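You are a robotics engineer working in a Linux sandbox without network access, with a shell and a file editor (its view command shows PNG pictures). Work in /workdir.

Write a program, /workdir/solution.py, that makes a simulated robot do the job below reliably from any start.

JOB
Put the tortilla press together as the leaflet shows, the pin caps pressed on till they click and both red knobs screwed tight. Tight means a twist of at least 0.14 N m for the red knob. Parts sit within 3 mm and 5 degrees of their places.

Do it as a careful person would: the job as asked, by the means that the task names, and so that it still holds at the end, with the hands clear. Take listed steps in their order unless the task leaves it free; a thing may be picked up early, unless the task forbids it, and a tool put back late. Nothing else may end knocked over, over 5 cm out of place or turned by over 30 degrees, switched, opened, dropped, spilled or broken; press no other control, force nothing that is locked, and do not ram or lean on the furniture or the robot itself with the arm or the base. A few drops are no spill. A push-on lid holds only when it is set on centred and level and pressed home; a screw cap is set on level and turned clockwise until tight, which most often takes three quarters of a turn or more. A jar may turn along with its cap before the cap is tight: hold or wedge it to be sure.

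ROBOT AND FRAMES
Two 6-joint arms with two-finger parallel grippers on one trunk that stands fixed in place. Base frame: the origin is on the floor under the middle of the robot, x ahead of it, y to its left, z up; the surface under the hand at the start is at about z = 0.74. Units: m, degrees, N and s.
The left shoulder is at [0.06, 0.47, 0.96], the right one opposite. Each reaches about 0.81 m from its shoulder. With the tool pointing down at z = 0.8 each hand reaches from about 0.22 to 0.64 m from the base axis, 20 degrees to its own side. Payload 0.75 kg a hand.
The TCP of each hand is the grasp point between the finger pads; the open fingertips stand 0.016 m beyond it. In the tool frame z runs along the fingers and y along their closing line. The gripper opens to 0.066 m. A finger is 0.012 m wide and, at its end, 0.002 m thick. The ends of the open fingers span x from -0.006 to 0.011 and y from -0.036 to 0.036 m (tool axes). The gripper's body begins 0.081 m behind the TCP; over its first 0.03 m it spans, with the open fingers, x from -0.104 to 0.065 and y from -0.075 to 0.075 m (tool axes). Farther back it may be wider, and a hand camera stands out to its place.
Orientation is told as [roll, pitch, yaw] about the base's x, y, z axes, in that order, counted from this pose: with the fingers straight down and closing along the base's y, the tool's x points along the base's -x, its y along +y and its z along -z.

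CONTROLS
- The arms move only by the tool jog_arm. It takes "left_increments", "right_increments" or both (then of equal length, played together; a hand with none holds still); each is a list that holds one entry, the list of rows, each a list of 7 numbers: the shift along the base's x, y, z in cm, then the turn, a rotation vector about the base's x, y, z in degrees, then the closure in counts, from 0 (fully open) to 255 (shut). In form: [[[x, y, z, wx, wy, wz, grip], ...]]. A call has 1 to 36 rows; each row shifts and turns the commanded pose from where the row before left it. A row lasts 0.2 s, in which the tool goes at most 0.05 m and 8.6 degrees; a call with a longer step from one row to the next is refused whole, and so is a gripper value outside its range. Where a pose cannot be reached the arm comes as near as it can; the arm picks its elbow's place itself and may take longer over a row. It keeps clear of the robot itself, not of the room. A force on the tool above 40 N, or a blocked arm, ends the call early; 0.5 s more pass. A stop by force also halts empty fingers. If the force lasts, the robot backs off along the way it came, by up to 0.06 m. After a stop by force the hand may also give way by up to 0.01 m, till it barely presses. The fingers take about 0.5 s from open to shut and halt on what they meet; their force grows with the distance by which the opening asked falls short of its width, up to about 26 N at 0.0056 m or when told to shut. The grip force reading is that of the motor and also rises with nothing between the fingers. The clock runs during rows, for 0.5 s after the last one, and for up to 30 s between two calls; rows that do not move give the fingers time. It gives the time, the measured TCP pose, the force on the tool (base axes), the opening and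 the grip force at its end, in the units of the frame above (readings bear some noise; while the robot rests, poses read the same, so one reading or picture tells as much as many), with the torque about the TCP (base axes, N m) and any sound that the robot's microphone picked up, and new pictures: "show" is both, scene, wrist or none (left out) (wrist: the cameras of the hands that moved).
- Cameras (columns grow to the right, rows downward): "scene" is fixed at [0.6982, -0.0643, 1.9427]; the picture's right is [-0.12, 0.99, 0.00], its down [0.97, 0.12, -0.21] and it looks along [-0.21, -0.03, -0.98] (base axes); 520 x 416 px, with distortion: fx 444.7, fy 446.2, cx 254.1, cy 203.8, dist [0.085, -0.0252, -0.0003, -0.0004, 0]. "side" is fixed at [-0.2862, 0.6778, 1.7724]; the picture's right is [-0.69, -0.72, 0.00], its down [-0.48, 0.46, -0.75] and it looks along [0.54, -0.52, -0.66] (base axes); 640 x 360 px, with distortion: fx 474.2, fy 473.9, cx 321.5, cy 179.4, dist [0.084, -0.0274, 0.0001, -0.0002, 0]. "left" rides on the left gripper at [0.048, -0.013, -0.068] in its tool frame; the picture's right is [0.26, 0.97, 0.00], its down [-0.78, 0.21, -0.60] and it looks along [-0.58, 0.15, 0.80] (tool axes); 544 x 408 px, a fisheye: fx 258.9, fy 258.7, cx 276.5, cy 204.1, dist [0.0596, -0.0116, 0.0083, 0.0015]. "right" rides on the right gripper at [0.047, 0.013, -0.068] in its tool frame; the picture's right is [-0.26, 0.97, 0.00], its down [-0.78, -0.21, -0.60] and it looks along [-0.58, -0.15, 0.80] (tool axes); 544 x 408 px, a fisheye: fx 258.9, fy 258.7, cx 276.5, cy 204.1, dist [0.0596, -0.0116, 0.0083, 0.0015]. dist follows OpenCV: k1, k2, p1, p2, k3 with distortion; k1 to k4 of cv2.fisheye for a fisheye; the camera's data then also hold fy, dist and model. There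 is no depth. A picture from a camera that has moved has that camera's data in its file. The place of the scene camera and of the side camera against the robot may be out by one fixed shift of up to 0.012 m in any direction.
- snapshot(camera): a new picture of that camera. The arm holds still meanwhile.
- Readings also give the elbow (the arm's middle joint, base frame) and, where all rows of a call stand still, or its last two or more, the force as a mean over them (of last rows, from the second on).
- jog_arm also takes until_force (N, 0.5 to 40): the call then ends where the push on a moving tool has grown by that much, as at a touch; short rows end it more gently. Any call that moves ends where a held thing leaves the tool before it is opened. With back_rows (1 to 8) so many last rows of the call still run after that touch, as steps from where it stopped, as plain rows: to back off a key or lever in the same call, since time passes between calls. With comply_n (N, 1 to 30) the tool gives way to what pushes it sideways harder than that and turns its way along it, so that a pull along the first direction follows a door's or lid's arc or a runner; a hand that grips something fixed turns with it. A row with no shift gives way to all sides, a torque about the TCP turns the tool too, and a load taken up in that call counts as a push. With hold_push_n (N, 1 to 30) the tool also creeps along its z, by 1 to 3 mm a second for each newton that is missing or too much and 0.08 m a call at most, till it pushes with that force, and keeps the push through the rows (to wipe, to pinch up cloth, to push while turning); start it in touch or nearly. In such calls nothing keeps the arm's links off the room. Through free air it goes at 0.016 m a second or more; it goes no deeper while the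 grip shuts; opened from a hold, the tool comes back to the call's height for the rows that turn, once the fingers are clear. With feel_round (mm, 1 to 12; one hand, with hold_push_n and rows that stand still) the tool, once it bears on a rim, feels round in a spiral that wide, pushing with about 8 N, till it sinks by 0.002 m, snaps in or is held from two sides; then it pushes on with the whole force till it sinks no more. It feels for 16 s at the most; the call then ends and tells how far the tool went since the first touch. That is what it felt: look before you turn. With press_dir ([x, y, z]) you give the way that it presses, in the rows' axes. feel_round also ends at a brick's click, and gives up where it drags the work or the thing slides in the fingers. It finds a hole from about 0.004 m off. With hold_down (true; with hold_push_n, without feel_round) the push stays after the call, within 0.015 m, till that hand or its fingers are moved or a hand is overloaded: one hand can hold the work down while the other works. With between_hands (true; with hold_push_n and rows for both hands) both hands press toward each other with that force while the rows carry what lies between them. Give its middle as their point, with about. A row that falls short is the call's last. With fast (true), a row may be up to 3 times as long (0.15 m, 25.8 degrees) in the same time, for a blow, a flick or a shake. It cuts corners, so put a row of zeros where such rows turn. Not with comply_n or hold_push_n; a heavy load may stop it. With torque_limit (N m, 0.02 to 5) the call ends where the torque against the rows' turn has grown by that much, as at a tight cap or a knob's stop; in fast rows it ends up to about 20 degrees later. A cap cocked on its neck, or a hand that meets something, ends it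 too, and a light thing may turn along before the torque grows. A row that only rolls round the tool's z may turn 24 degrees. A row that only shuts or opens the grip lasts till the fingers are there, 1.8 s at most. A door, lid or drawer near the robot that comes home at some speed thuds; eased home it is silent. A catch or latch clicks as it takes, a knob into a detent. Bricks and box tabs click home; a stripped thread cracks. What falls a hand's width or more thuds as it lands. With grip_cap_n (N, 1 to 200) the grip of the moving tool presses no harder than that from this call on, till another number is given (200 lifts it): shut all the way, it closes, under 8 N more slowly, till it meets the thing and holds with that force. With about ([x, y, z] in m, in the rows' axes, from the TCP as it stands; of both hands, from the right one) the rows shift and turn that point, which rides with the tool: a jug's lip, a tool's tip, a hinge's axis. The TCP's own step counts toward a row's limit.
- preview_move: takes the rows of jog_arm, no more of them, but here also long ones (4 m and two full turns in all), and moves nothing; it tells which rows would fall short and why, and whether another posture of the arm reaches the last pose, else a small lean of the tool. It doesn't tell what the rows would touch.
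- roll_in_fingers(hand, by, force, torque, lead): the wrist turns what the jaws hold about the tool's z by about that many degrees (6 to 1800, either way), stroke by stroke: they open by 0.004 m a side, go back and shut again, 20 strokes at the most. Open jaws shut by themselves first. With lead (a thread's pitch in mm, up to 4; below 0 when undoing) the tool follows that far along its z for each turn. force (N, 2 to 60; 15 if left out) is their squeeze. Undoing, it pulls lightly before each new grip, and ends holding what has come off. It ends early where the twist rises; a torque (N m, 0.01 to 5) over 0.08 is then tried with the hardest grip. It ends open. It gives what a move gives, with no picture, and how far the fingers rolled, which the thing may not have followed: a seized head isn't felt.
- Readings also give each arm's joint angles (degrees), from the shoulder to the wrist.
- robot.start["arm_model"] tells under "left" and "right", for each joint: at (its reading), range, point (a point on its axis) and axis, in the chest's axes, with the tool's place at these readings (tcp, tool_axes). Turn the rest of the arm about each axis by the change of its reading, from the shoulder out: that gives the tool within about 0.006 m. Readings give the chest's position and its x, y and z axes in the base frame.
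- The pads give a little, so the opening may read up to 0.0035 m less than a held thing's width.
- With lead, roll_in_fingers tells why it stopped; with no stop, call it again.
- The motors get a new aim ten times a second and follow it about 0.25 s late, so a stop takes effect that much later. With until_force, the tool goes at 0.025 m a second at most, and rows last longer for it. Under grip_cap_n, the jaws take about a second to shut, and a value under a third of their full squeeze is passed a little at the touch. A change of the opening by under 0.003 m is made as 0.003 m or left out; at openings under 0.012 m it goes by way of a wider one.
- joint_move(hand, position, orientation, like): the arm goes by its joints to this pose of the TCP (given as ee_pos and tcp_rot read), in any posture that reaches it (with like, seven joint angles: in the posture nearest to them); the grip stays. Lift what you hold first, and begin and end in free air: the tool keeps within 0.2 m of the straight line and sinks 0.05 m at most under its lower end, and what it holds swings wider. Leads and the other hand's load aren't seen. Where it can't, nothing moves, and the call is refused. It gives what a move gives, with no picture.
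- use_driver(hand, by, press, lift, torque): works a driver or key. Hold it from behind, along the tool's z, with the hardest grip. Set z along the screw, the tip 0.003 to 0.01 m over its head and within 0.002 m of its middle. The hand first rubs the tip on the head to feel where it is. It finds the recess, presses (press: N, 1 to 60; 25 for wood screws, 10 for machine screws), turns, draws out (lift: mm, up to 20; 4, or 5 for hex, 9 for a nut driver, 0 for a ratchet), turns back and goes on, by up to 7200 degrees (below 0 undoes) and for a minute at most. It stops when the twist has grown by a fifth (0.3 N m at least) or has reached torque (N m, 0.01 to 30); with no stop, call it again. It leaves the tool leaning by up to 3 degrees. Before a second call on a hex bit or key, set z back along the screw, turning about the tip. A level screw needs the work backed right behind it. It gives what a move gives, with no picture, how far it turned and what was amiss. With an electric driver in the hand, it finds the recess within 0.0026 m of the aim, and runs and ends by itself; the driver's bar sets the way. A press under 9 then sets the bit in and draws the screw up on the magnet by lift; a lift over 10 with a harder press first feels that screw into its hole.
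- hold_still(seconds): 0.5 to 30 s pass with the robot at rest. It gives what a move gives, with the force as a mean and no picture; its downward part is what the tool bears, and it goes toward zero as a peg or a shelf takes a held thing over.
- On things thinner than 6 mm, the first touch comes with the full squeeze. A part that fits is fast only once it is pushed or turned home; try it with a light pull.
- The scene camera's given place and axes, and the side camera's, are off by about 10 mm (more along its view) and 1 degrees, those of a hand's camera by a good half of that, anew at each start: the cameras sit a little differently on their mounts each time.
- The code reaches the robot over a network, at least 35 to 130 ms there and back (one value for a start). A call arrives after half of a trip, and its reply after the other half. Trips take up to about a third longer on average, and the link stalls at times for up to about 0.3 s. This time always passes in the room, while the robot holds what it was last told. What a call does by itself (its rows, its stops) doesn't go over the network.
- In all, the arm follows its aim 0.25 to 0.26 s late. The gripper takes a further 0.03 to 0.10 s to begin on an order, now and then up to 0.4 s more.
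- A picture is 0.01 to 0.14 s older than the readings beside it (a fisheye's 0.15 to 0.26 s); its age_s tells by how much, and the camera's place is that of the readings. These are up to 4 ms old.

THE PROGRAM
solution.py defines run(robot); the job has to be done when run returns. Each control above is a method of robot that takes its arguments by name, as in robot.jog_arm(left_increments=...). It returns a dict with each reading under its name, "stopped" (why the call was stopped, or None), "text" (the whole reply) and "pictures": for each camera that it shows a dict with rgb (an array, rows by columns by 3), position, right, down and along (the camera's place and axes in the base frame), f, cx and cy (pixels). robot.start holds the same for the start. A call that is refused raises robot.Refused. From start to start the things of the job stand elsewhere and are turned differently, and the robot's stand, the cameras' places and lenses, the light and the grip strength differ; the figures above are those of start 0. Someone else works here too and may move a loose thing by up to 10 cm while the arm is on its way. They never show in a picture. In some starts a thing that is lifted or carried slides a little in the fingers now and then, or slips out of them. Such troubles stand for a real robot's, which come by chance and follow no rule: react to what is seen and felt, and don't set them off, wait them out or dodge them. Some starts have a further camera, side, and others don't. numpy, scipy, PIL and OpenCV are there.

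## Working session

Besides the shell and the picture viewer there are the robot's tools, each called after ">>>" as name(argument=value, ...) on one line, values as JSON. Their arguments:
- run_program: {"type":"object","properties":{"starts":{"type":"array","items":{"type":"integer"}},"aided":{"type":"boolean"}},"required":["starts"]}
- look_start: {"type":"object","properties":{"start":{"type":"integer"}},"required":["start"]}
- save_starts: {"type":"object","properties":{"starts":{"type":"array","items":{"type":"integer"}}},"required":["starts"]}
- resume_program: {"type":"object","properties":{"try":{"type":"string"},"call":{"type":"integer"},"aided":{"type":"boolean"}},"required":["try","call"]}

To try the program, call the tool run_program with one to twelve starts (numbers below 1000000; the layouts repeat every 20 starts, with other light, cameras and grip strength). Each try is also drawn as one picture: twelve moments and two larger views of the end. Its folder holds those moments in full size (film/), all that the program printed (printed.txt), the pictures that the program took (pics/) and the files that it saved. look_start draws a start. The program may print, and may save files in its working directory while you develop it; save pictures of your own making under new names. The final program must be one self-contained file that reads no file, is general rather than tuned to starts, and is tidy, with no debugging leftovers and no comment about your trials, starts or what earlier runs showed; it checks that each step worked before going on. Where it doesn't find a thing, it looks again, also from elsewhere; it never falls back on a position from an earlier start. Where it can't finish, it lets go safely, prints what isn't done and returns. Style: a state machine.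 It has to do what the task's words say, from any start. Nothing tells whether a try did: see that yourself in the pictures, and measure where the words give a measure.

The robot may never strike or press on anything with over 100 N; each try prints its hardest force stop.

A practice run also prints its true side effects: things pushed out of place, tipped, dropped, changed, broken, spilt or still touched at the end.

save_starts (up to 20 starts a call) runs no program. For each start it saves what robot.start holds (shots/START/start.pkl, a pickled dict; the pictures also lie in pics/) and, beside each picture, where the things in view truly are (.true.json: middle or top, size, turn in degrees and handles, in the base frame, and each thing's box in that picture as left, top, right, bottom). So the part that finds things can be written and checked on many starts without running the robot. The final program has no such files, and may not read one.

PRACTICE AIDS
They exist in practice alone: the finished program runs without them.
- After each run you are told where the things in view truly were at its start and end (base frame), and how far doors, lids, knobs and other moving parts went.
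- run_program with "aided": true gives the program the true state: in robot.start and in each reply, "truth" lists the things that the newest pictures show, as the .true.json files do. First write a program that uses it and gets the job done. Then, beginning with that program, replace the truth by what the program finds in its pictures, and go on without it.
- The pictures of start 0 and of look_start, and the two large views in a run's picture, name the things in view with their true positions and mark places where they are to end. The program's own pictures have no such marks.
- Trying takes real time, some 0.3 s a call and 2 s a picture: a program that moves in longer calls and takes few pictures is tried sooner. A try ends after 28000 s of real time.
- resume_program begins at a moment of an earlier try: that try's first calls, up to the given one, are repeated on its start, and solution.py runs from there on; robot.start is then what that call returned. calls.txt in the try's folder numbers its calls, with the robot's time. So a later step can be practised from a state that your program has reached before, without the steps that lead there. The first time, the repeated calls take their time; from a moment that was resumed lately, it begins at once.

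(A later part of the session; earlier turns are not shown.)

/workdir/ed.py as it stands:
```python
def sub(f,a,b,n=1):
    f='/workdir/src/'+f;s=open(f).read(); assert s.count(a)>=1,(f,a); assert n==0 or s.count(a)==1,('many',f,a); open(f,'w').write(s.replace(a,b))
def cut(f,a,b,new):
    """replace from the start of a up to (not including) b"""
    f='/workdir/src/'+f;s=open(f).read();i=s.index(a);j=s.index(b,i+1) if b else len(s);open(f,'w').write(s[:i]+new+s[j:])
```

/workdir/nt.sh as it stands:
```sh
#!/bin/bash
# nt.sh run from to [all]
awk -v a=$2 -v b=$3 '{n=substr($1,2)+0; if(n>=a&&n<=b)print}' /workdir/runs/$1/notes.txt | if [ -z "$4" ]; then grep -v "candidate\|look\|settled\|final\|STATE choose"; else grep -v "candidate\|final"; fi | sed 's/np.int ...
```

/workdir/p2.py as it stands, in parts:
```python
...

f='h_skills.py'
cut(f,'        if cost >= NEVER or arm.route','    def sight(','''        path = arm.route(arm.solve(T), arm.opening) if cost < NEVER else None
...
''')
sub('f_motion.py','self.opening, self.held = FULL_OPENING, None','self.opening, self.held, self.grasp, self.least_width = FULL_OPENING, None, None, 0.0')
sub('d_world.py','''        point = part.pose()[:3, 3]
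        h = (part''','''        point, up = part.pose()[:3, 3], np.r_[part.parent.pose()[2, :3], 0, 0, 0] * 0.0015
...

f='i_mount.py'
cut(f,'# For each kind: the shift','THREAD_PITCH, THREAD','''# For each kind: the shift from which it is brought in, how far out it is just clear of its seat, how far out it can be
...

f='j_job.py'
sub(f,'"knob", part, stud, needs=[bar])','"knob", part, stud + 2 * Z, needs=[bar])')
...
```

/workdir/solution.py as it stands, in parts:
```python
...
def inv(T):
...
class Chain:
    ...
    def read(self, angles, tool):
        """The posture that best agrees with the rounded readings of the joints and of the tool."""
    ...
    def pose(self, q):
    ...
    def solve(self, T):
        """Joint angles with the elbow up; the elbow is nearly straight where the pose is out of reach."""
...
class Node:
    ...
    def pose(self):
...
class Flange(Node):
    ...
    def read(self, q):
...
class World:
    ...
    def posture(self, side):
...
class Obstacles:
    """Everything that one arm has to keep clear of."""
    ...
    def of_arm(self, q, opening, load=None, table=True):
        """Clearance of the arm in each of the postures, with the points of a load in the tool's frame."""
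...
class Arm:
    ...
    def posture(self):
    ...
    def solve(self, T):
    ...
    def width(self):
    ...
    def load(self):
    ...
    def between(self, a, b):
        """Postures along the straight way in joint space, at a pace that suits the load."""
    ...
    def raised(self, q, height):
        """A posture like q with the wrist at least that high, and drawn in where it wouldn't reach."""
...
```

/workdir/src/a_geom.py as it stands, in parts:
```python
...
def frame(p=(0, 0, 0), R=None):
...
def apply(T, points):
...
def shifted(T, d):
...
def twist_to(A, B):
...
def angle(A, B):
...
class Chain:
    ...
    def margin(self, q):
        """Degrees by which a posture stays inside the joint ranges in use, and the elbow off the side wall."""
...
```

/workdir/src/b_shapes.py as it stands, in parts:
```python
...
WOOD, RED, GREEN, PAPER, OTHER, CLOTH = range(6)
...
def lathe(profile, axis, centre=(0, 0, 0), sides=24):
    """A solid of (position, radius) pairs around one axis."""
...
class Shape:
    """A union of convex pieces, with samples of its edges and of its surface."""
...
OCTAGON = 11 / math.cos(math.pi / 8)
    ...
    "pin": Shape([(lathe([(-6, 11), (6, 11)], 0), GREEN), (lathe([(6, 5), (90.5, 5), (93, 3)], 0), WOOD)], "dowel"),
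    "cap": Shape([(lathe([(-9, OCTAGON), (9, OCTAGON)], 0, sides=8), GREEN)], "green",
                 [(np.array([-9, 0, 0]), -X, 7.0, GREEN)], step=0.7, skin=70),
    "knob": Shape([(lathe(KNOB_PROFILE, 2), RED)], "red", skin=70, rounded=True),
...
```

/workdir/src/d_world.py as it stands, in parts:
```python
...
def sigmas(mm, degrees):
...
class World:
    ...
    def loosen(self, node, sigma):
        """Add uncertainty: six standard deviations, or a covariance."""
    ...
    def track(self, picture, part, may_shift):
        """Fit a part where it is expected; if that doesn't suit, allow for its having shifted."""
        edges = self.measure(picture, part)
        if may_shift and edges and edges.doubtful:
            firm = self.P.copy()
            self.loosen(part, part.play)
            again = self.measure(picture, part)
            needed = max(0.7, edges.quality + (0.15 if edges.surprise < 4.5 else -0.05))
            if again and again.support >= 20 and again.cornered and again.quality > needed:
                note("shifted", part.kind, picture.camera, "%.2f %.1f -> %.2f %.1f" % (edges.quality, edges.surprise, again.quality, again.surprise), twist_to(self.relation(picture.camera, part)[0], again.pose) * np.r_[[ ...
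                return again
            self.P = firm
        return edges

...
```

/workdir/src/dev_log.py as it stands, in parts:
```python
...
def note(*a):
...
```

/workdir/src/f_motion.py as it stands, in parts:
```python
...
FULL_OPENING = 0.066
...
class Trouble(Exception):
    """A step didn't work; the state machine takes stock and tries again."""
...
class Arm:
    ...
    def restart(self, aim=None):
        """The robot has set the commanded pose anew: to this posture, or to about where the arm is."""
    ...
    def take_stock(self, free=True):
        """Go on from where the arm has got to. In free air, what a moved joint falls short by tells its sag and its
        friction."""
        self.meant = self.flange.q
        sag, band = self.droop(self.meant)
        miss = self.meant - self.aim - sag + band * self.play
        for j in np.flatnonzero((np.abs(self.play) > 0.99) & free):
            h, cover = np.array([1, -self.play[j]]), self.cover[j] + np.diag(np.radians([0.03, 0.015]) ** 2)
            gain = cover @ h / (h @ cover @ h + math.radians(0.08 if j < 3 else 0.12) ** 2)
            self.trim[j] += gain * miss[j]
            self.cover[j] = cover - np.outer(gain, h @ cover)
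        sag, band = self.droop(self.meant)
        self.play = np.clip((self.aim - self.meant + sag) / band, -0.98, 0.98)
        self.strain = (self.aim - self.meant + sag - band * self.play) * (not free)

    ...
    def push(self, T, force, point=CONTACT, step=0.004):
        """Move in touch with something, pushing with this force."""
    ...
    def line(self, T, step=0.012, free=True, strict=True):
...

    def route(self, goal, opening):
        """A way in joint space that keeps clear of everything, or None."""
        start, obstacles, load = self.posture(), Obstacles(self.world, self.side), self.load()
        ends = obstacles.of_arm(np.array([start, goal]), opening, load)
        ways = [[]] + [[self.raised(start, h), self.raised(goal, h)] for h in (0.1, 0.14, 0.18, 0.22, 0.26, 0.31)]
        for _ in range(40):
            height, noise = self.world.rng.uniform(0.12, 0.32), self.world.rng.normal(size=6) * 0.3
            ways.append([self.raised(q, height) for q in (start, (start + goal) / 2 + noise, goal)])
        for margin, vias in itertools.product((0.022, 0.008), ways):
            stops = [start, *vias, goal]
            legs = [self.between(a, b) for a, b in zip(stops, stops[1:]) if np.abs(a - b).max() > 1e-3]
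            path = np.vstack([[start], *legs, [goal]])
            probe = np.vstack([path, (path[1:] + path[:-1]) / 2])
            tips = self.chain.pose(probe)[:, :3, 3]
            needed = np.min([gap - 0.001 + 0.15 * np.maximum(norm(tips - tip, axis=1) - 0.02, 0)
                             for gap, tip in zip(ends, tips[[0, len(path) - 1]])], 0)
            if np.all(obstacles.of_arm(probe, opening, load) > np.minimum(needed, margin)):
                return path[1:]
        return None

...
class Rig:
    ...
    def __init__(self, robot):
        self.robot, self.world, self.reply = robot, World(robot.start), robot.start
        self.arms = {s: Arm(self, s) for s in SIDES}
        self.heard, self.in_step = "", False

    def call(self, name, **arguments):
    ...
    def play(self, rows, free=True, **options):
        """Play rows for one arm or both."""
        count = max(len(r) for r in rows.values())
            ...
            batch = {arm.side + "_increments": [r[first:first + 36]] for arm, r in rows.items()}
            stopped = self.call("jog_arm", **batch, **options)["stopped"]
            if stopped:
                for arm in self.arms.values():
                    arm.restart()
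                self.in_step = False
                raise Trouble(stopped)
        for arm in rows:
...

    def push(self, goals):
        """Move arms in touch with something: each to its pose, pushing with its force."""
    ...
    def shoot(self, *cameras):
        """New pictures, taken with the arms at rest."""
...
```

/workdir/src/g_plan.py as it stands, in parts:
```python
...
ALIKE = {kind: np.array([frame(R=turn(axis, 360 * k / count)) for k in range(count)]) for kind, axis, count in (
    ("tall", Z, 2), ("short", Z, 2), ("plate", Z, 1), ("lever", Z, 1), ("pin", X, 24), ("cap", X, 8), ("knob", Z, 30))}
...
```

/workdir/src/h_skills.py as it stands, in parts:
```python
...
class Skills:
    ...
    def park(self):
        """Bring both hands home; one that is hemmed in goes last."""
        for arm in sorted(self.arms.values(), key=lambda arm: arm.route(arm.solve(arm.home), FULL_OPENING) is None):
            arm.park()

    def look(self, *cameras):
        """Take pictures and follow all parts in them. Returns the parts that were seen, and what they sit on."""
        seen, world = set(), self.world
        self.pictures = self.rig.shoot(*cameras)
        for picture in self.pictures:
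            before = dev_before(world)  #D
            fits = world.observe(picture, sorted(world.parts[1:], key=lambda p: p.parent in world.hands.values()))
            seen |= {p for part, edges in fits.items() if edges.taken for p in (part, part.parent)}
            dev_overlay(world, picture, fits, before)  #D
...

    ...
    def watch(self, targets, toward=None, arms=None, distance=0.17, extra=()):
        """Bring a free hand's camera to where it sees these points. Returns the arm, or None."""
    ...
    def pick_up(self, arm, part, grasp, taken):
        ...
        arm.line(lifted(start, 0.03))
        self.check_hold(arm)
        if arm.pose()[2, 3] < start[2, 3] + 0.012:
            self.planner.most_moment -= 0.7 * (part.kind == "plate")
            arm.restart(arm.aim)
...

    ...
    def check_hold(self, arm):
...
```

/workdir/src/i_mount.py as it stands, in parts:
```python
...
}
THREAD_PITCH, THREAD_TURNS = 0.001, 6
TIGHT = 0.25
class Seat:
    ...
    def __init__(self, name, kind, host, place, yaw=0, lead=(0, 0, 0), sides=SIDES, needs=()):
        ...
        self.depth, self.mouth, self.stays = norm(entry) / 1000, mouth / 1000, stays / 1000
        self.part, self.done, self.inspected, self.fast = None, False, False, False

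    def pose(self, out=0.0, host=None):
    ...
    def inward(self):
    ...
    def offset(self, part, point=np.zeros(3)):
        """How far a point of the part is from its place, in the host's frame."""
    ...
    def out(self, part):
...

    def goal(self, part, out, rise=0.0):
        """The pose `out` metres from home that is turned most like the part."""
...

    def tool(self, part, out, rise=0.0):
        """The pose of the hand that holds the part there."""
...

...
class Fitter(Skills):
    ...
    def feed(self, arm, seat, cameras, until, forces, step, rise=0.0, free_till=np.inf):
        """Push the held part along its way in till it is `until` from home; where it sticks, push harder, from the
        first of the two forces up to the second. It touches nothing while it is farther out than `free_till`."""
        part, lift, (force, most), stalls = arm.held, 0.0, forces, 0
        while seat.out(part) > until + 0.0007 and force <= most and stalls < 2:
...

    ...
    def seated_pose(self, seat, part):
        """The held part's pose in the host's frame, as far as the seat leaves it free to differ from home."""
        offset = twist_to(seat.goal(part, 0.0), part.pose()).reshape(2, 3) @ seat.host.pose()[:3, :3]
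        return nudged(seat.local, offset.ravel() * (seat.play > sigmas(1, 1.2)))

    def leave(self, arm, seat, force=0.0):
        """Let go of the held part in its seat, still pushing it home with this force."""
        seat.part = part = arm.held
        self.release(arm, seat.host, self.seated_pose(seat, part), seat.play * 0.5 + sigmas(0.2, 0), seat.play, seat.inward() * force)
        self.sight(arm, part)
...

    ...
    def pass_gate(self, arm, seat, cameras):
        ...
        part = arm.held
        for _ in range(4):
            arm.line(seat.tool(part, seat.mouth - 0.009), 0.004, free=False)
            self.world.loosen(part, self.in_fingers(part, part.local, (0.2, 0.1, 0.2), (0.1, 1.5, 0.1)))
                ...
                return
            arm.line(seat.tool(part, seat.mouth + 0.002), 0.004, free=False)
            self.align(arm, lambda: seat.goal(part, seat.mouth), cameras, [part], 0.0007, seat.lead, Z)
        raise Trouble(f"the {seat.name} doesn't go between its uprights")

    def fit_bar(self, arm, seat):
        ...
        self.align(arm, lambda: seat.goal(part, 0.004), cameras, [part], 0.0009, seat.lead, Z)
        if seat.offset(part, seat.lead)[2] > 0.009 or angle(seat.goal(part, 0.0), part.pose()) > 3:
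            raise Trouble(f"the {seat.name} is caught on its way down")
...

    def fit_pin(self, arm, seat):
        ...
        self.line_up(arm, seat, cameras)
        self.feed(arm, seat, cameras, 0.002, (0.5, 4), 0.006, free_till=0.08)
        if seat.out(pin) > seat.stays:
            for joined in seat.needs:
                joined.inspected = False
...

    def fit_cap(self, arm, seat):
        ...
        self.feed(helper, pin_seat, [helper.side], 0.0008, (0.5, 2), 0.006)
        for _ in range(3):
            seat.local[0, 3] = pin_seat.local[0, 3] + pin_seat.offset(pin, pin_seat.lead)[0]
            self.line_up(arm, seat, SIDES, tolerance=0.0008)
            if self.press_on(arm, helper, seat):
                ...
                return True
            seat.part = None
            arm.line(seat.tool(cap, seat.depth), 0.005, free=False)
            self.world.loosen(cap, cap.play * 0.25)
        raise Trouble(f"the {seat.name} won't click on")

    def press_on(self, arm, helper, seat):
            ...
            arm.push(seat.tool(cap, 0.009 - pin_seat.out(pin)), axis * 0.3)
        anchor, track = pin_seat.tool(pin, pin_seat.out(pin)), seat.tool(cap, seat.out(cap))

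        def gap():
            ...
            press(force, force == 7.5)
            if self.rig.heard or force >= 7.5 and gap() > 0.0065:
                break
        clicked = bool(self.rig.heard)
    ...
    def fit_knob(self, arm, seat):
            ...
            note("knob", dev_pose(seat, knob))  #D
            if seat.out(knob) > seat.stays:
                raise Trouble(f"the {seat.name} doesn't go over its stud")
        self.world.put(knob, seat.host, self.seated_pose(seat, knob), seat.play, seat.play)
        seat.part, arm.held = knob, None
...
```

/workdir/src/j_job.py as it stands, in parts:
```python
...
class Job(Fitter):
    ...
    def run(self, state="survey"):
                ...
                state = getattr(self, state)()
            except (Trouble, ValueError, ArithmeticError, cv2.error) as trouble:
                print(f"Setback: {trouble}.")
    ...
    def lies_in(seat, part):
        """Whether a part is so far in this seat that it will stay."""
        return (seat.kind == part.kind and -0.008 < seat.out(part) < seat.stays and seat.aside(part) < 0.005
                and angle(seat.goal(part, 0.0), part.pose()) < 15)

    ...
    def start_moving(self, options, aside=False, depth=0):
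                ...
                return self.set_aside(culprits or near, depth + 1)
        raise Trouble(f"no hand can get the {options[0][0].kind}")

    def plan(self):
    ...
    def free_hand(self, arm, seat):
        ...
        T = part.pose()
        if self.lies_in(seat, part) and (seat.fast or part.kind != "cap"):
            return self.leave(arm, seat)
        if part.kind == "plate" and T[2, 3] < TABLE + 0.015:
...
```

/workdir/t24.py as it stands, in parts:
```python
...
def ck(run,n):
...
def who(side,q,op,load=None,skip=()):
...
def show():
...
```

```bash
cd /workdir; export OMP_NUM_THREADS=1; cat t24.py; cat src/dev_log.py | sed -n 1,89p | cut -c1-200; W=200 ./nt.sh 024_start14 618 640 | head -40
```

```text
exec(open('/workdir/dev.py').read())
def ck(run,n):
    global J
    F=sorted(glob.glob('/workdir/runs/%s/ck/*.pkl'%run));f=[f for f in F if int(os.path.basename(f)[:4])<=n][-1]
    J,st,*_=dev_loads(open(f,'rb').read())
    for p in J.world.parts:p.shape=SHAPES[p.kind]
    return J
def who(side,q,op,load=None,skip=()):
    W=J.world;o={p.kind+str(i):round(Obstacles(W,side,other_arm=False,only=p).of_arm(q,op,load,False).min()*1000,1) for i,p in enumerate(W.parts) if p.known and p not in skip}
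    o['all']=round(Obstacles(W,side,skip,False).of_arm(q,op,load).min()*1000,1);return {k:float(v) for k,v in o.items() if v<30}
def show():
    for p in J.world.parts:
        if p.known:T=p.pose();print(p.kind,(T[:3,3]*1000).round(),'yaw %.0f'%heading(T[:3,0]),'z',T[:3,2].round(2),'parent',getattr(p.parent,'kind',p.parent))


# ---- development only
import pickle, time, os, io, zlib, traceback, json
np.set_printoptions(precision=3, suppress=True, linewidth=220)
DEV = {"t": 0.0, "n": 0, "pic": 0, "notes": None}
def note(*a):
    if DEV["notes"] is None:
        DEV["notes"] = open("notes.txt", "a")
    print("[%d %.0f]" % (DEV["n"], DEV["t"]), *a, file=DEV["notes"], flush=True)
class Logged:
    def __init__(s, robot):
        s._r = robot; s.start = robot.start; s.Refused = robot.Refused; s.f = open("log.pkl", "wb"); s._put("start", {}, robot.start)
    def _put(s, name, k, d):
        e = {a: b for a, b in d.items() if a != "pictures"}
        DEV["t"] = d.get("time", DEV["t"])
        job = DEV.get("job")
        extra = {a.side: (a.aim, a.meant) for a in job.arms.values()} if job else None
        pickle.dump((name, k, e, extra, DEV["n"]), s.f); s.f.flush()
        if d.get("stopped"): note("STOPPED", d["stopped"])
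        odd = [l for l in d.get("text", "").split("\n") if not l.startswith(("time:", "left", "right", "chest", "hardest", "stops so far"))]
        if odd and name != "snapshot" and name != "start": note("TEXT", odd)
    def __getattr__(s, name):
        def f(**k):
            d = getattr(s._r, name)(**k); DEV["n"] += 1; s._put(name, k, d); return d
        return f
def _named():
    G = globals(); m = {}
    for k, v in G.items():
        if isinstance(v, (type, Shape)) and getattr(v, "__module__", None) == G.get("__name__"): m["g:" + k] = v
    for k, v in SHAPES.items(): m["s:" + k] = v
    return m
def dev_dumps(o):
    ids = {id(v): k for k, v in _named().items()}; b = io.BytesIO()
    class P(pickle.Pickler):
        def persistent_id(s, x):
            if isinstance(x, Logged): return "robot"
            if isinstance(x, Picture): return "none"
            return ids.get(id(x))
    P(b).dump(o); return b.getvalue()
def dev_loads(data, robot=None):
    m = _named(); m["robot"] = robot; m["none"] = None
    class U(pickle.Unpickler):
        def persistent_load(s, k): return m[k]
    return U(io.BytesIO(data)).load()
def dev_checkpoint(job, state):
    os.makedirs("ck", exist_ok=True); note("== STATE", state)
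    open("ck/%04d.pkl" % DEV["n"], "wb").write(dev_dumps((job, state, DEV["t"], DEV["n"], DEV["pic"])))
def dev_trouble():
    note("TROUBLE", traceback.format_exc().strip().split("\n")[-1], [f.name for f in traceback.extract_tb(__import__("sys").exc_info()[2])])
def dev_before(world):
    return dev_dumps(world)
def dev_draw(pic, fits, sc=1.5):
    im = cv2.resize((255 * (pic.raw[:, :, ::-1] / 255.) ** 0.7).astype(np.uint8), None, fx=sc, fy=sc, interpolation=cv2.INTER_CUBIC)
    for p, e in fits.items():
        uv = pic.project(apply(e.pose, e.points))
        for u, g, s in zip(uv, e.good, e.strong):
            c = ((0, 255, 0) if s else (255, 255, 0)) if g > 0.3 else ((0, 0, 255) if s else (255, 0, 255))
            cv2.circle(im, (int((u[0] + .5) * sc), int((u[1] + .5) * sc)), 1 if sc > 1.2 else 0, c, -1)
        c = uv.mean(0); cv2.putText(im, "%s %.2f s%.1f" % (p.kind, e.quality, e.surprise), (int(c[0] * sc) - 30, max(12, int(uv[:, 1].min() * sc) - 4)), 0, 0.4, (255, 255, 255) if e.taken else (0, 0, 
    return im
def dev_overlay(world, pic, fits, before):
    os.makedirs("ov", exist_ok=True); DEV["pic"] += 1
    name = "ov/%04d_%s" % (DEV["n"], pic.camera)
    meta = dict(f=pic.focal[0], fy=pic.focal[1], cx=pic.centre[0], cy=pic.centre[1], dist=pic.dist, model="fisheye" if pic.fisheye else "x", rgb=cv2.imencode(".png", pic.raw, [cv2.IMWRITE_PNG_COMPRESS
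    pickle.dump((zlib.compress(before, 1), pic.camera, meta), open(name + ".pkl", "wb"))
    note("look", pic.camera, " ".join("%s%s:%.2f/%.0f/%.1f" % ("" if e.taken else "!", p.kind, e.quality, e.support, e.surprise) for p, e in fits.items() if e.support >= 10 and (pic.camera != "scene" 
def dev_run(robot):
    robot = Logged(robot); state = "survey"
    if robot.start["time"] > 0:
        cands = [dev_loads(open("/workdir/runs/%s/ck/%04d.pkl" % (l.split()[0], int(l.split()[1])), "rb").read(), robot) for l in open("/workdir/resume.txt") if l.strip()]
        job, state, t, DEV["n"], DEV["pic"] = min(cands, key=lambda c: abs(c[2] - robot.start["time"]))
        note("resumed", t, robot.start["time"])
        old = job.world.state; job.world.set_state(job.world.read_state(robot.start))
        note("drift", [np.degrees(old[s][0] - job.world.state[s][0]) for s in SIDES])
    else:
        job = Job(robot)
    DEV["job"] = job
    try:
        if robot.start["time"] > 0 and os.path.exists("/workdir/resume.py"):
            env = dict(globals(), job=job, state=state, robot_time=robot.start["time"]); exec(open("/workdir/resume.py").read(), env); state = env["state"]
        job.run(state)
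    except Exception:
        note(traceback.format_exc()); print(traceback.format_exc()[-700:])
    note("final", [(p.kind, p.pose()[:3, 3].round(4).tolist()) for p in job.world.parts if p.known])
def dev_pose(seat, part):
    R = seat.host.pose()[:3, :3]
    t = twist_to(seat.goal(part, 0.0), part.pose()).reshape(2, 3) @ R * [[1000], [57.3]]
    return "at %s rot %s lead %s" % (t[0].round(1), t[1].round(1), (seat.offset(part, seat.lead) * 1000).round(1))
[622 1221] == STATE take_stock
[625 1229] == STATE plan
[625 1229] carry pin cost 7.5 direct 7.5 ((0), (14)) []
[625 1229] == STATE take
[632 1245] gripped pin 20.5 force 33.0
[633 1246] TROUBLE <run_path>.Trouble: no clear way for the left hand ['run', 'take', 'bring', 'travel']
[633 1246] == STATE recover
[633 1246] TROUBLE <run_path>.Trouble: no clear way for the left hand ['run', 'recover', 'free_hand', 'put_down', 'bring', 'travel']
[633 1246] == STATE recover
[636 1266] align pin 0 20.9 [-2.52 3.293 -19.644 0.67 -0.711 0.268] []
[638 1269] align pin 1 1.8 [-0.313 1.2 -0.625 0.315 0.047 -0.406] []
```

```bash
cd /workdir; export OMP_NUM_THREADS=1; cp solution.py /tmp/sol_old7.py; cat dev.py | head -20; cat > t35.py <<'E'
exec(open('/workdir/t24.py').read())
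J=ck('024_start14',633);a=J.arms['left'];W=J.world
show()
print('held',a.held.kind,a.grasp.point,a.width(),a.opening)
q=a.posture()[None]
print('start',who('left',q,a.width(),a.load(),[a.held]))
print(np.degrees(q), a.pose()[:3,2], a.pose()[:3,3])
T=J.move.way[-1]@inv(a.held.local); g=a.solve(T)
print('goal',who('left',g[None],a.width(),a.load(),[a.held]),np.degrees(g))
ob=Obstacles(W,'left')
for h in (0.1,0.14,0.2,0.26):
    stops=[q[0],a.raised(q[0],h),a.raised(g,h),g]
    for A,B in zip(stops,stops[1:]):
        if np.abs(A-B).max()>1e-3: print(h,(ob.of_arm(a.between(A,B),a.width(),a.load())*1000).round().astype(int))
E
python3 t35.py 2>&1 | cut -c1-220
```

```text
"""dev helpers: loads src modules into one namespace"""
import glob,pickle,json,time,sys,os
for f in sorted(glob.glob('/workdir/src/[a-z]_*.py')): exec(compile(open(f).read(),f,'exec'))
exec(compile(open('/workdir/src/dev_log.py').read(),'dev_log.py','exec'))
from kin import readlog,dec
VERB=[0]
def note(*a):
    if VERB[0]:print(*a)
np.set_printoptions(precision=2,suppress=True,linewidth=200)
LAY=json.load(open('/workdir/layouts.json'))
NAMES={'press base':'base','short upright':'short','tall upright':'tall','pressing plate':'plate','press lever':'lever','hinge pin':'pin','red knob':'knob','pin cap':'cap','pin rest':'rest','leaflet':'leaflet'}
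def truepose(t):
    k=NAMES[t['name']];x,y,z=t['centre'];a=t['yaw']
    if k=='plate':return flat(x,y,a)@frame((-0.02,0,0))
    if k=='pin':return flat(x,y,a+90,z)@frame((-0.0435,0,0))
    if k=='cap':return flat(x,y,a+90,z)
    if k in('rest','leaflet'):return flat(x,y,a+90)
    return flat(x,y,a)
def truth(s):return [(NAMES[t['name']],truepose(t)) for t in LAY[str(s%20)]]
def canvas(pic,sc=2,g=0.7):return cv2.resize((255*(pic.raw[:,:,::-1]/255.)**g).astype(np.uint8),None,fx=sc,fy=sc,interpolation=cv2.INTER_CUBIC)
leaflet [766. -72. 741.] yaw -1 z [-0. -0.  1.] parent None
base [370. -18. 740.] yaw -177 z [0. 0. 1.] parent None
plate [371. -20. 772.] yaw -178 z [-0.  0.  1.] parent base
lever [355. -20. 819.] yaw -177 z [0. 0. 1.] parent base
rest [463. 250. 740.] yaw 174 z [-0.    0.01  1.  ] parent None
tall [481. -39. 740.] yaw -177 z [0. 0. 1.] parent base
tall [479.  13. 740.] yaw -177 z [-0.    0.01  1.  ] parent base
short [259.   3. 741.] yaw -178 z [ 0. -0.  1.] parent base
short [261. -49. 741.] yaw -178 z [ 0.   -0.01  1.  ] parent base
pin [259.  21. 804.] yaw -87 z [0. 0. 1.] parent base
pin [290. 156. 780.] yaw -63 z [ 0.03 -0.06  1.  ] parent <__main__.Node object at 0x7f4f93ea5400>
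knob [ 409. -201.  739.] yaw -63 z [-0.   -0.01  1.  ] parent None
knob [220.  89. 739.] yaw -171 z [ 0.01 -0.    1.  ] parent None
cap [ 444. -488.  750.] yaw -33 z [-0.01  0.01  1.  ] parent None
cap [262. -68. 804.] yaw -88 z [0. 0. 1.] parent base
held pin [-0.  0.  0.] 0.0205 0.0
start {'base1': 3.5, 'plate2': 9.6, 'all': 3.5}
[[ -49.84   18.18  138.88 -148.12   13.79  -20.48]] [ 0.27 -0.51 -0.82] [0.29 0.16 0.79]
goal {'tall6': 7.4, 'all': 7.4} [-27.54  31.98  91.42 -49.41  46.34 -88.02]
0.1 [ 3  5  3  3 10 18 24 29 30 30]
0.1 [30 30 30 30 21 18 19 19 19 11  6  6  7]
0.14 [ 4  3  5  2  1  6 13 20 27 30 30 30 30 30 30 30 30 30]
0.14 [30 30 30 30 30 30 22 18 20 20]
0.14 [13  7]
0.2 [ 3  4  2  0  9 18 22 28 30 30 30 30 30 30 30 30 30 30 30 30 30 30]
0.2 [30 30 30 30 30 30 30 30 30 30]
0.2 [30 30 30 12  7]
0.26 [ 3  5 -1  7 19 24 30 30 30 30 30 30 30 30 30 30 30 30 30 30 30 30 30]
0.26 [30 30 30 30 30 30 30 30 30 30]
0.26 [30 30 30 30 30 24 11  7]
```

```bash
cd /workdir; export OMP_NUM_THREADS=1; grep -n "OCTAGON =" src/*.py; cat > t36.py <<'E'
import pickle,glob,numpy as np,collections
for d in sorted(glob.glob('/workdir/runs/02[34]_start*')):
    try:f=open(d+'/log.pkl','rb')
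    except: continue
    while True:
        try:name,k,e,extra,n=pickle.load(f)
        except Exception as x:break
        ks=[(a,e[a]) for a in e if 'reach' in a or 'short' in a]
        if ks: print(d[-12:],n,name,str(ks)[:230])
E
python3 t36.py | head -30; grep -n "seat.goal\|\.goal(" src/*.py | wc -l
```

```text
src/b_shapes.py:184:OCTAGON = 11 / math.cos(math.pi / 8)
s/024_start6 319 jog_arm [('left hand out of reach, approached as far as the arm can', 'row 1 (row 1: the arm would meet the other arm; short by 0.013 m and 1.0 degrees)')]
s/024_start6 322 jog_arm [('left hand out of reach, approached as far as the arm can', "row 10 (row 10: the arm would meet the robot's body; short by 0.022 m and 7.0 degrees)")]
s/024_start6 324 jog_arm [('left hand out of reach, approached as far as the arm can', "row 5 (row 5: the arm would meet the robot's body; short by 0.008 m and 2.0 degrees)")]
s/024_start6 329 jog_arm [('left hand out of reach, approached as far as the arm can', "row 5 (row 5: the arm would meet the robot's body; short by 0.008 m and 2.0 degrees)")]
s/024_start6 331 jog_arm [('left hand out of reach, approached as far as the arm can', "row 9 (row 9: the arm would meet the robot's body; short by 0.008 m and 4.0 degrees)")]
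s/024_start6 333 jog_arm [('left hand out of reach, approached as far as the arm can', "row 5 (row 5: the arm would meet the robot's body; short by 0.007 m and 2.0 degrees)")]
s/024_start6 336 jog_arm [('left hand out of reach, approached as far as the arm can', "row 3 (row 3: the arm would meet the robot's body; short by 0.015 m and 3.0 degrees)")]
s/024_start6 339 jog_arm [('left hand out of reach, approached as far as the arm can', "row 5 (row 5: the arm would meet the robot's body; short by 0.015 m and 6.0 degrees)")]
s/024_start6 341 jog_arm [('left hand out of reach, approached as far as the arm can', "row 1 (row 1: the arm would meet the robot's body; short by 0.007 m and 4.0 degrees)")]
s/024_start6 344 jog_arm [('left hand out of reach, approached as far as the arm can', "row 1 (row 1: the arm would meet the robot's body; short by 0.006 m and 2.0 degrees)")]
s/024_start6 347 jog_arm [('left hand out of reach, approached as far as the arm can', 'row 6 (row 6: joint 5 at its end (1 is at the shoulder); short by 0.009 m and 3.0 degrees)')]
s/024_start6 350 jog_arm [('left hand out of reach, approached as far as the arm can', 'row 5 (row 5: joint 5 at its end (1 is at the shoulder); short by 0.017 m and 8.0 degrees)')]
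s/024_start6 352 jog_arm [('left hand out of reach, approached as far as the arm can', 'row 1 (row 1: joint 5 at its end (1 is at the shoulder); short by 0.015 m and 4.0 degrees)')]
s/024_start6 353 jog_arm [('left hand out of reach, approached as far as the arm can', 'row 1 (row 1: joint 5 at its end (1 is at the shoulder); short by 0.014 m and 3.0 degrees)')]
s/024_start6 355 jog_arm [('left hand out of reach, approached as far as the arm can', "row 3 (row 3: the arm would meet the robot's body; short by 0.01 m and 3.0 degrees)")]
s/024_start6 357 jog_arm [('left hand out of reach, approached as far as the arm can', 'row 5 (row 5: joint 5 at its end (1 is at the shoulder); short by 0.005 m and 0.0 degrees)')]
11
```

```bash
cd /workdir; export OMP_NUM_THREADS=1; cat > /tmp/e1.py <<'E'
exec(open('/workdir/ed.py').read())
# cap shape
sub('b_shapes.py','''    "cap": Shape([(lathe([(-9, OCTAGON), (9, OCTAGON)], 0, sides=8), GREEN)], "green",
                 [(np.array([-9, 0, 0]), -X, 7.0, GREEN)], step=0.7, skin=70),''',
'''    "cap": Shape([(lathe(CAP_PROFILE, 0, sides=8), GREEN)], "green", [(np.array([-9, 0, 0]), -X, 7.0, GREEN)],
                 [((-9, -11, -11), (9, 11, 11))], step=0.7, skin=70),''')
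sub('b_shapes.py','OCTAGON = 11 / math.cos(math.pi / 8)','CAP_PROFILE = [(h, r / math.cos(math.pi / 8)) for h, r in ((-9, 10.1), (-8.1, 11), (8.1, 11), (9, 10.1))]')
# fall short
sub('f_motion.py','''            stopped = self.call("jog_arm", **batch, **options)["stopped"]
            if stopped:
                for arm in self.arms.values():
                    arm.restart()
                self.in_step = False
''','''            reply = self.call("jog_arm", **batch, **options)
            stopped = reply["stopped"] or next((key for key in reply if "out of reach" in key), None)
            if stopped:
                for arm in self.arms.values():
                    arm.restart()
                self.in_step, self.stuck = False, list(rows)
''')
sub('f_motion.py','self.heard, self.in_step = "", False','self.heard, self.in_step, self.stuck = "", False, []')
sub('h_skills.py','''        """Bring both hands home; one that is hemmed in goes last."""
        for arm in sorted(self.arms.values(), key=lambda arm: arm.route(arm.solve(arm.home), FULL_OPENING) is None):
            arm.park()
''','''        """Bring both hands home; one that is hemmed in, or was held up last, goes last."""
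        def hindrance(arm):
            return arm.route(arm.solve(arm.home), FULL_OPENING) is None, arm in self.rig.stuck

        for arm in sorted(self.arms.values(), key=hindrance):
            arm.park()
''')
sub('f_motion.py','''        for j in np.flatnonzero((np.abs(self.play) > 0.99) & free):''','''        for j in np.flatnonzero((np.abs(self.play) > 0.99) & (np.abs(miss).max() < 0.06) & free):''')
# escape from tight places
sub('f_motion.py','''        for _ in range(40):
            height, noise = self.world.rng.uniform(0.12, 0.32), self.world.rng.normal(size=6) * 0.3
            ways.append([self.raised(q, height) for q in (start, (start + goal) / 2 + noise, goal)])
''','''        for k in range(50):
            height, noise = self.world.rng.uniform(0.12, 0.32), self.world.rng.normal(size=6) * 0.3
            first, last = (self.climb(q, k % 2 * 4) for q in (start, goal))
            middle = [self.raised(q, height) for q in (first[-1], (start + goal) / 2 + noise, last[-1])]
            ways.append(first + middle + last[::-1])
''')
sub('f_motion.py','''    def route(self, goal, opening):''','''    def climb(self, q, count):
        """This posture and so many more, by which the hand rises straight, in a slightly slanting direction."""
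        step = np.r_[self.world.rng.normal(size=2) * 0.004, 0.012]
        postures = [self.chain.solve(shifted(self.chain.pose(q), step * (k + 1))) for k in range(count)]
        return [q, *itertools.takewhile(lambda p: self.chain.margin(p) > 0 and np.abs(p - q).max() < 1, postures)]

    def route(self, goal, opening):''')
# knob tells where its bar is
sub('d_world.py','''            self.loosen(part, part.play)
            again''','''            for loose in (part, part.parent)[:1 + (part.kind == "knob" and part.parent in self.parts)]:
                self.loosen(loose, loose.play)
            again''')
sub('h_skills.py','''sorted(world.parts[1:], key=lambda p: p.parent in world.hands.values()))''','''sorted(world.parts[1:], key=turn_in_line))''')
sub('h_skills.py','''        seen, world = set(), self.world
        self.pictures''','''        seen, world = set(), self.world

        def turn_in_line(part):
            return part.parent in world.hands.values(), part.kind in ("plate", "lever") and part.parent is not None

        self.pictures''')
# close look when no plan is found
sub('j_job.py','''        raise Trouble(f"no hand can get the {options[0][0].kind}")
''','''        part = options[self.attempts % len(options)][0]
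        self.world.loosen(part, part.play)
        arm = self.watch([apply(part.pose(), part.shape.bound[:3])], Z)
        self.look(arm.side if arm else "scene")
        raise Trouble(f"no hand can get the {part.kind}")
''')
sub('j_job.py','''        if self.lies_in(seat, part) and (seat.fast or part.kind != "cap"):
''','''        through = part.kind == "pin" and seat.part is part and seat.out(part) < seat.stays
        if through or self.lies_in(seat, part) and (seat.fast or part.kind != "cap"):
''')
E
python3 /tmp/e1.py; grep -n "OCTAGON" src/*.py; grep -n "self.pictures" src/*.py; grep -n "def margin" -A6 src/a_geom.py; grep -n "def solve" -A3 src/a_geom.py
```

```text
src/e_search.py:111:        self.world, self.pictures, self.now = world, pictures, world.state
src/e_search.py:117:        self.views = [View(self.world, p) for p in self.pictures]
src/e_search.py:121:        for picture in self.pictures:
src/e_search.py:178:            own, start, results = [p for p in self.pictures if p.camera == camera], world.save(), []
src/h_skills.py:45:        self.pictures = self.rig.shoot(*cameras)
src/h_skills.py:46:        for picture in self.pictures:
159:    def margin(self, q):
160-        """Degrees by which a posture stays inside the joint ranges in use, and the elbow off the side wall."""
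161-        elbow_y = self.shoulder[1] + self.upper * np.sin(q[..., 0]) * np.sin(q[..., 1] + self.bend)
162-        return np.minimum(np.degrees(np.minimum(q - self.LOW, self.HIGH - q).min(-1)), (elbow_y + 0.54) * 1000)
163-
164-    def moment(self, q, load):
165-        """Torque on the shoulder while the hand carries the plate with its middle at `load` in the tool's frame."""
147:    def solve(self, T):
148-        """Joint angles with the elbow up; the elbow is nearly straight where the pose is out of reach."""
149-        w = T[..., :3, 3] - T[..., :3, 2] * self.hand - self.shoulder
150-        cos = np.clip((np.sum(w * w, -1) - self.upper ** 2 - self.fore ** 2) / (2 * self.upper * self.fore), -1, 0.995)
```

```bash
cd /workdir; export OMP_NUM_THREADS=1; cat > /tmp/e2.py <<'E'
exec(open('/workdir/ed.py').read())
sub('h_skills.py','''        self.pictures = self.rig.shoot(*cameras)
        for picture in self.pictures:''','''        for picture in self.rig.shoot(*cameras):''')
sub('i_mount.py','''THREAD_PITCH, THREAD_TURNS''','''ACROSS = {"short": [Y], "tall": [Y], "plate": [Y], "lever": [Y], "pin": [X, Z], "cap": [Z, X], "knob": [X, Y]}
THREAD_PITCH, THREAD_TURNS''')
sub('i_mount.py','''        self.part, self.done, self.inspected, self.fast = None, False, False, False
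''','''        self.part, self.done, self.inspected, self.fast, self.misses = None, False, False, False, 0
''')
cut('i_mount.py','    def goal(self, part, out, rise=0.0):','    def tool(self, part','''    def home(self, part):
        """The seated pose that is turned most like the part."""
        poses = self.pose() @ ALIKE[self.kind]
        return poses[np.argmax(np.einsum("nij,ij->n", poses[:, :3, :3], part.pose()[:3, :3]))]

    def aim(self):
        """How far from its place the part is aimed, in the host's frame. A pin or a cap is aimed at what it has to meet,
        as that stands; after each miss a part is aimed a little to another side."""
        tries = [np.zeros(3)] + [side * size for size in (0.0015, 0.003) for d in ACROSS[self.kind] for side in (d, -d)]
        shift = tries[self.misses % len(tries)]
        if self.kind in ("pin", "cap"):
            met = np.mean([seat.offset(seat.part, seat.lead) for seat in self.needs], 0)
            shift = shift + np.clip(met + Z * 0.0004, -0.004, 0.004) * (1, 0, self.kind == "cap")
        return shift

    def goal(self, part, out, rise=0.0):
        """The pose to which the part is steered when it is to be `out` metres from home."""
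        return shifted(self.home(part), self.host.pose()[:3, :3] @ (self.outward * out + self.aim()) + Z * rise)

''')
cut('i_mount.py','        part, lift, (force, most), stalls','            self.check_hold(arm)\n            self.look(*cameras)\n            note("feed','''        part, trim, (force, most), stalls = arm.held, np.zeros(3), forces, 0
        while seat.out(part) > until + 0.0007 and force <= most and stalls < 2:
            out = seat.out(part)
            T = shifted(seat.tool(part, max(out - step, until - 0.0005), rise), seat.host.pose()[:3, :3] @ trim)
            if out - step > free_till:
                arm.line(T, 0.004)
            else:
                arm.push(T, seat.inward() * force, apply(part.local, seat.lead))
                drift = (seat.offset(part, seat.lead) - seat.aim() - Z * rise) * (part.kind == "pin", 0, 1)
                trim = np.clip(trim - 0.6 * drift, -0.0012, 0.0012)
                self.world.loosen(self.base, sigmas((0.7, 0.7, 0), (0, 0, 0.2)))
''')
sub('i_mount.py','offset = twist_to(seat.goal(part, 0.0), part.pose())','offset = twist_to(seat.home(part), part.pose())')
sub('i_mount.py','''        seat.part = part = arm.held
        self.release''','''        part, seat.part, seat.misses = arm.held, arm.held, 0
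        self.release''')
sub('i_mount.py','''        for _ in range(4):
            arm.line(seat.tool(part, seat.mouth - 0.009), 0.004, free=False)''','''        for attempt in range(6):
            arm.line(seat.tool(part, seat.mouth - 0.009), 0.004, free=False)''')
sub('i_mount.py','''            arm.line(seat.tool(part, seat.mouth + 0.002), 0.004, free=False)
            self.align''','''            arm.line(seat.tool(part, seat.mouth + 0.002), 0.004, free=False)
            seat.misses += attempt > 0
            self.align''')
sub('i_mount.py','angle(seat.goal(part, 0.0), part.pose()) > 3','angle(seat.home(part), part.pose()) > 3')
sub('i_mount.py','''        self.feed(arm, seat, cameras, 0.002, (0.5, 4), 0.006, free_till=0.08)
        if seat.out(pin) > seat.stays:
''','''        for most in (2, 2, 2.5, 3, 4):
            self.feed(arm, seat, cameras, 0.002, (0.5, most), 0.006, free_till=0.08)
            if seat.out(pin) < 0.008:
                break
            arm.push(seat.tool(pin, seat.out(pin) + 0.006), np.zeros(3))
            seat.misses += most > 2 or seat.misses > 0
        if seat.out(pin) > seat.stays:
''')
sub('i_mount.py','''            seat.misses += most > 2 or seat.misses > 0
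''','''            seat.misses += 1
''')
sub('i_mount.py','''        for _ in range(3):
            seat.local[0, 3] = pin_seat.local[0, 3] + pin_seat.offset(pin, pin_seat.lead)[0]
            self.line_up''','''        for _ in range(5):
            self.line_up''')
sub('i_mount.py','''            seat.part = None
            arm.line(seat.tool(cap, seat.depth), 0.005, free=False)
''','''            arm.line(seat.tool(cap, seat.depth), 0.005, free=False)
            seat.part, seat.misses = None, seat.misses + 1
''')
sub('i_mount.py','''        anchor, track = pin_seat.tool(pin, pin_seat.out(pin)), seat.tool(cap, seat.out(cap))
''','''        anchor, track = helper.pose(), seat.tool(cap, seat.out(cap))
''')
sub('i_mount.py','''            if self.rig.heard or force >= 7.5 and gap() > 0.0065:
''','''            if self.rig.heard or force >= 4.5 and gap() > (0.0095 if force < 7.5 else 0.0065):
''')
sub('i_mount.py','''            if seat.out(knob) > seat.stays:
                raise''','''            if seat.out(knob) > seat.stays:
                seat.misses += 1
                raise''')
sub('j_job.py','angle(seat.goal(part, 0.0), part.pose()) < 15','angle(seat.home(part), part.pose()) < 15')
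sub('dev_log.py','twist_to(seat.goal(part, 0.0), part.pose())','twist_to(seat.home(part), part.pose())')
E
python3 /tmp/e2.py; grep -n "goal(" src/i_mount.py src/j_job.py | cut -c1-150; cat dry.py | head -70
```

```text
src/i_mount.py:67:    def goal(self, part, out, rise=0.0):
src/i_mount.py:73:        return self.goal(part, out, rise) @ inv(part.local)
src/i_mount.py:87:        poses = [seat.goal(part, out) for out in (seat.depth + 0.01, seat.depth / 2, 0.0)]
src/i_mount.py:102:            self.align(arm, lambda: seat.goal(part, seat.depth + 0.004, 0.008), cameras, [part, seat.host], 0.003, tries=2)
src/i_mount.py:104:                self.align(arm, lambda: seat.goal(part, seat.mouth + 0.009), cameras, [part], 0.002, seat.lead, tries=1)
src/i_mount.py:105:            self.align(arm, lambda: seat.goal(part, seat.mouth, rise), cameras, [part], tolerance, seat.lead, seat.inward())
src/i_mount.py:182:            self.align(arm, lambda: seat.goal(part, seat.mouth), cameras, [part], 0.0007, seat.lead, Z)
src/i_mount.py:194:        self.align(arm, lambda: seat.goal(part, 0.004), cameras, [part], 0.0009, seat.lead, Z)
"""dry.py starts... : state machine against a kinematic mock with perfect sight"""
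exec(open('/workdir/dev.py').read())
def dev_checkpoint(job,state):
    job.trace.append(state[:5] if state!='take_stock' else '')
    if VERB[0]:print('==',state,'%.0f'%job.rig.robot.t)
def dev_trouble():
    print('   TROUBLE',J.seat and J.seat.name,traceback.format_exc().strip().split("\n")[-1], [f.name for f in traceback.extract_tb(sys.exc_info()[2])])
class Mock:
    class Refused(Exception):pass
    def __init__(s,n):
        s.start=pickle.load(open('/workdir/shots/%d/start.pkl'%n,'rb'));s.t=0;s.r=dict(s.start);s.aim={};s.q={};s.w={k:0.066 for k in SIDES};s.rolled=0;s.pics=0;s.hold={k:0.02 for k in SIDES}
    def out(s,**k):
        for side,q in s.q.items():
            c=J.world.chains[side];T=c.pose(q);a=np.degrees(q*c.signs)
            s.r[side+'_joint angles']=[a[0],a[1],0,*a[2:]];s.r[side+'_ee_pos']=T[:3,3];s.r[side+'_tcp_rot']=Rotation.from_matrix(T[:3,:3]@TOOL_DOWN).as_euler('xyz',degrees=True)
            s.r[side+'_opening']=s.w[side];s.r[side+'_wrist_torque']=[0,0,0.05+min(0.4,max(0,s.rolled-2160)*0.04)]
        return dict(s.r,time=s.t,stopped=None,**k)
    def joint_move(s,hand,position,orientation):
        T=frame(position,Rotation.from_euler('xyz',orientation,degrees=True).as_matrix()@TOOL_DOWN);s.aim[hand]=T;c=J.world.chains[hand];q=c.solve(T);s.q[hand]=q+c.droop(q)[0];s.t+=3;return s.out()
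    def jog_arm(s,**k):
        heard=None
        for side in SIDES:
            c=J.world.chains[side];arm=J.arms[side]
            for r in k.get(side+'_increments',[[]])[0]:
                assert norm(r[:3])<5 and norm(r[3:6])<8.6,r
                s.aim[side]=nudged(s.aim[side],np.r_[np.array(r[:3])/100,np.radians(r[3:6])]);q=c.solve(s.aim[side]);sag,band=c.droop(q)
                old=s.q[side];q=q-arm.strain+sag;s.q[side]=np.clip(old,q-band,q+band)
                s.w[side]=max(0.066*(1-r[6]/255),s.hold[side] if r[6]==255 else 0)
                if r[6]==255 and J.seat and J.seat.kind=='knob' and J.seat.part and not arm.held:s.rolled+=math.degrees(s.q[side][5]-old[5])
                if np.abs(arm.strain).max()>0.03 and len(k)>1 and 'right_increments' in k and 'left_increments' in k:heard='snap'
        s.t+=0.7+0.2*max(len(v[0]) for a,v in k.items() if a.endswith('ments'));return s.out(heard=heard)
class Dry(Job):
    def survey(s):
        W=s.world;s.rig.unfold()
        if s.base.known:return 'take_stock'
        for k,T in truth(s.n):
            if k=='leaflet':continue
            p=next(p for p in W.of_kind(k) if not p.known);W.put(p,None,T,sigmas(1,1))
        W.put(W.parts[0],None,flat(max(0.77,apply(s.base.pose(),s.base.shape.P)[:,0].max()+0.13),-0.07,0),sigmas(1,1));s.rig.robot.t+=40
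        return 'take_stock'
    def look(s,*c):
        s.rig.robot.t+=1.2;s.rig.robot.pics+=len(c);return {p for p in s.world.parts if p.known}
    def reach_for(s,arm,part,grasp,*a,**k):
        s.rig.robot.hold[arm.side]=grasp.width-0.002;s.rig.robot.rolled=0;return super().reach_for(arm,part,grasp,*a,**k)
    def touch_down(s,arm,seat):pass
    def press_on(s,arm,helper,seat):
        arm.line(seat.tool(arm.held,0.0));return True
    def take(s):
        s.trace.append('(%s %s%s)'%(s.move.part.kind,s.move.side[0],'' if s.move.mounts else '*'));return super().take()
    def drag(s):
        s.trace.append('(DRAG %s %s)'%(s.move.part.kind,s.move.side[0]));return super().drag()
if __name__=='__main__':
  args=sys.argv[1:]
  if 'v' in args:VERB[0]=1;args.remove('v')
  for n in map(int,args):
    t=time.time();R=Mock(n%20);J=Dry(R);J.n=n%20;J.trace=[];J.world.rng=J.planner.rng=np.random.default_rng(n//20)
    try:J.run()
    except Exception:traceback.print_exc()
    print(n,'sim %.0f pics %d cpu %.0f'%(R.t,R.pics,time.time()-t),' '.join(x for x in J.trace if x[:1]=='(' or x in('regri','searc','recov','check','surve')),flush=True)
```

```bash
cd /workdir; export OMP_NUM_THREADS=1; python3 - <<'E'
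exec(open('/workdir/ed.py').read())
sub('j_job.py','except (Trouble, ValueError, ArithmeticError, cv2.error) as trouble:','except Exception as trouble:')
E
python3 dry.py $(seq 0 19) 2>&1 | grep -v "^Setback\|put together" | uniq | cut -c1-230 | head -50
```

```text
0 sim 1583 pics 298 cpu 17 surve (short l*) (DRAG base l) (DRAG base l) (short l) (short r) (tall l) (tall l*) (tall r) (DRAG plate r) (plate r) (pin l) (cap r) (DRAG lever l) (lever l) (pin l) (cap r) (knob l) (knob r) check
1 sim 1600 pics 316 cpu 18 surve (DRAG base r) (short r) (short r*) (short r) (tall l) (tall l*) (tall r) (DRAG plate r) (plate r) (pin l) (cap r) (lever l*) (lever l) (pin l) (cap r) (knob l*) (knob l) (knob r) check
2 sim 1592 pics 312 cpu 18 surve (knob l*) (knob r*) (DRAG base r) (short r) (short r) (tall l*) (tall l) (tall r) (plate r*) (plate r) (pin l) (cap r) (lever l) (pin l) (cap r) (knob l) (knob l) check
   TROUBLE plate's pin Trouble: no clear way for the left hand ['run', 'take_stock', 'park', 'park', 'travel']
3 sim 1639 pics 318 cpu 19 surve (short r*) (tall l*) (tall l*) (knob l*) (DRAG base r) (short r) (short r) (tall l) (tall l) (plate r) (pin l) recov (cap r) (DRAG lever l) (lever l) (pin l) (cap r) (knob l) (knob r) check
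4 sim 1572 pics 310 cpu 17 surve (knob l*) (knob l*) (DRAG base r) (short r) (short r) (tall l) (tall l*) (tall r) (plate r) (pin l) (cap r) (DRAG lever l) (lever l) (pin l) (cap r) (knob l) (knob l) check
5 sim 1585 pics 312 cpu 17 surve (DRAG base r) (short r) (short r) (tall r) (tall l*) (tall l) (plate r) (pin l) (cap r) (DRAG lever l) (lever l) (pin l) (cap r) (knob r*) (knob l) (knob r*) (knob r) check
6 sim 1564 pics 308 cpu 17 surve (DRAG base r) (short r) (short r) (tall l*) (tall l) (tall r*) (tall r) (plate r) (pin l) (cap r) (lever l) (pin l) (cap r*) (cap r) (knob l) (knob r) check
7 sim 1571 pics 304 cpu 17 surve (short r*) (tall l*) (DRAG base r) (short r) (short r) (tall l) (tall l*) (tall r) (DRAG plate r) (plate r) (pin l) (cap r) (lever l) (pin l) (cap r) (knob l) (knob r) check
8 sim 1668 pics 318 cpu 16 surve (short r*) (tall l*) (DRAG base r) (short r) (short r) (tall l) (tall l*) (tall r) (plate r*) (plate r) (pin l) (cap r) (DRAG lever l) (lever l) (pin l) (cap r) (knob l) (knob r) check
9 sim 1617 pics 318 cpu 19 surve (short r*) (tall l*) (tall l*) (DRAG base r) (short r) (short r) (tall l) (tall l) (plate r*) (plate r) (pin l) (cap r) (DRAG lever l) (lever l) (pin l) (cap r) (knob l) (knob r) check
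10 sim 1646 pics 308 cpu 18 surve (knob l*) (short r*) (tall l*) (DRAG base r) (short r) (short r) (tall l) (tall l*) (tall r) (plate r) (pin l) (cap r) (DRAG lever l) (lever l) (pin l) (cap r) (knob l) (knob r) check
11 sim 1529 pics 296 cpu 15 surve (tall l*) (DRAG base r) (short r) (short r) (tall l) (tall l*) (tall r) (DRAG plate r) (plate r) (pin l) (cap r) (lever l) (pin l) (cap r) (knob l) (knob r) check
12 sim 1484 pics 300 cpu 14 surve (DRAG base r) (short r) (short r) (tall l) (tall l*) (tall r) (plate r) (pin l) (cap r) (lever l) (pin l) (cap r) (knob l) (knob r*) (knob r) check
13 sim 1632 pics 316 cpu 18 surve (knob l*) (tall l*) (DRAG base r) (short r) (short r*) (short r) (tall l) (tall l) (cap r*) (DRAG plate r) (plate r) (pin l) (cap r) (lever l) (pin l) (cap r) (knob l) (knob r) check
14 sim 1573 pics 304 cpu 15 surve (DRAG base r) (short r) (short r) (tall l) (tall l*) (tall r) (DRAG plate r) (plate r) (pin l) (cap r) (DRAG lever l) (lever l) (pin l) (cap r) (knob l) (knob r) check
15 sim 1604 pics 310 cpu 15 surve (knob l*) (DRAG base r) (short r) (short r) (tall l*) (tall l) (tall l*) (tall r) (DRAG plate r) (plate r) (pin l) (cap r) (lever l) (pin l) (cap r) (knob l) (knob r) check
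16 sim 1522 pics 300 cpu 15 surve (tall l*) (tall l*) (DRAG base r) (short r) (short r) (tall l) (tall l) (plate r) (pin l) (cap r) (lever l) (pin l) (cap r) (knob l) (knob r) check
17 sim 1632 pics 316 cpu 19 surve (tall l*) (short r*) (DRAG base r) (short r) (short r) (tall l) (tall r) (DRAG plate r) (plate r) (pin l) (cap r) (knob l*) (DRAG lever l) (lever l) (pin l) (cap r) (knob l) (knob r) check
18 sim 1568 pics 308 cpu 16 surve (knob l*) (tall l*) (DRAG base r) (short r) (short r) (tall l) (tall l*) (tall r) (plate r) (pin l) (cap r) (lever l) (pin l) (cap r) (knob l) (knob l) check
19 sim 1452 pics 294 cpu 13 surve (DRAG base l) (short r) (short l) (tall l) (tall l*) (tall r) (plate r) (pin l) (cap r) (lever l) (pin l) (cap r) (knob l) (knob r) check
```

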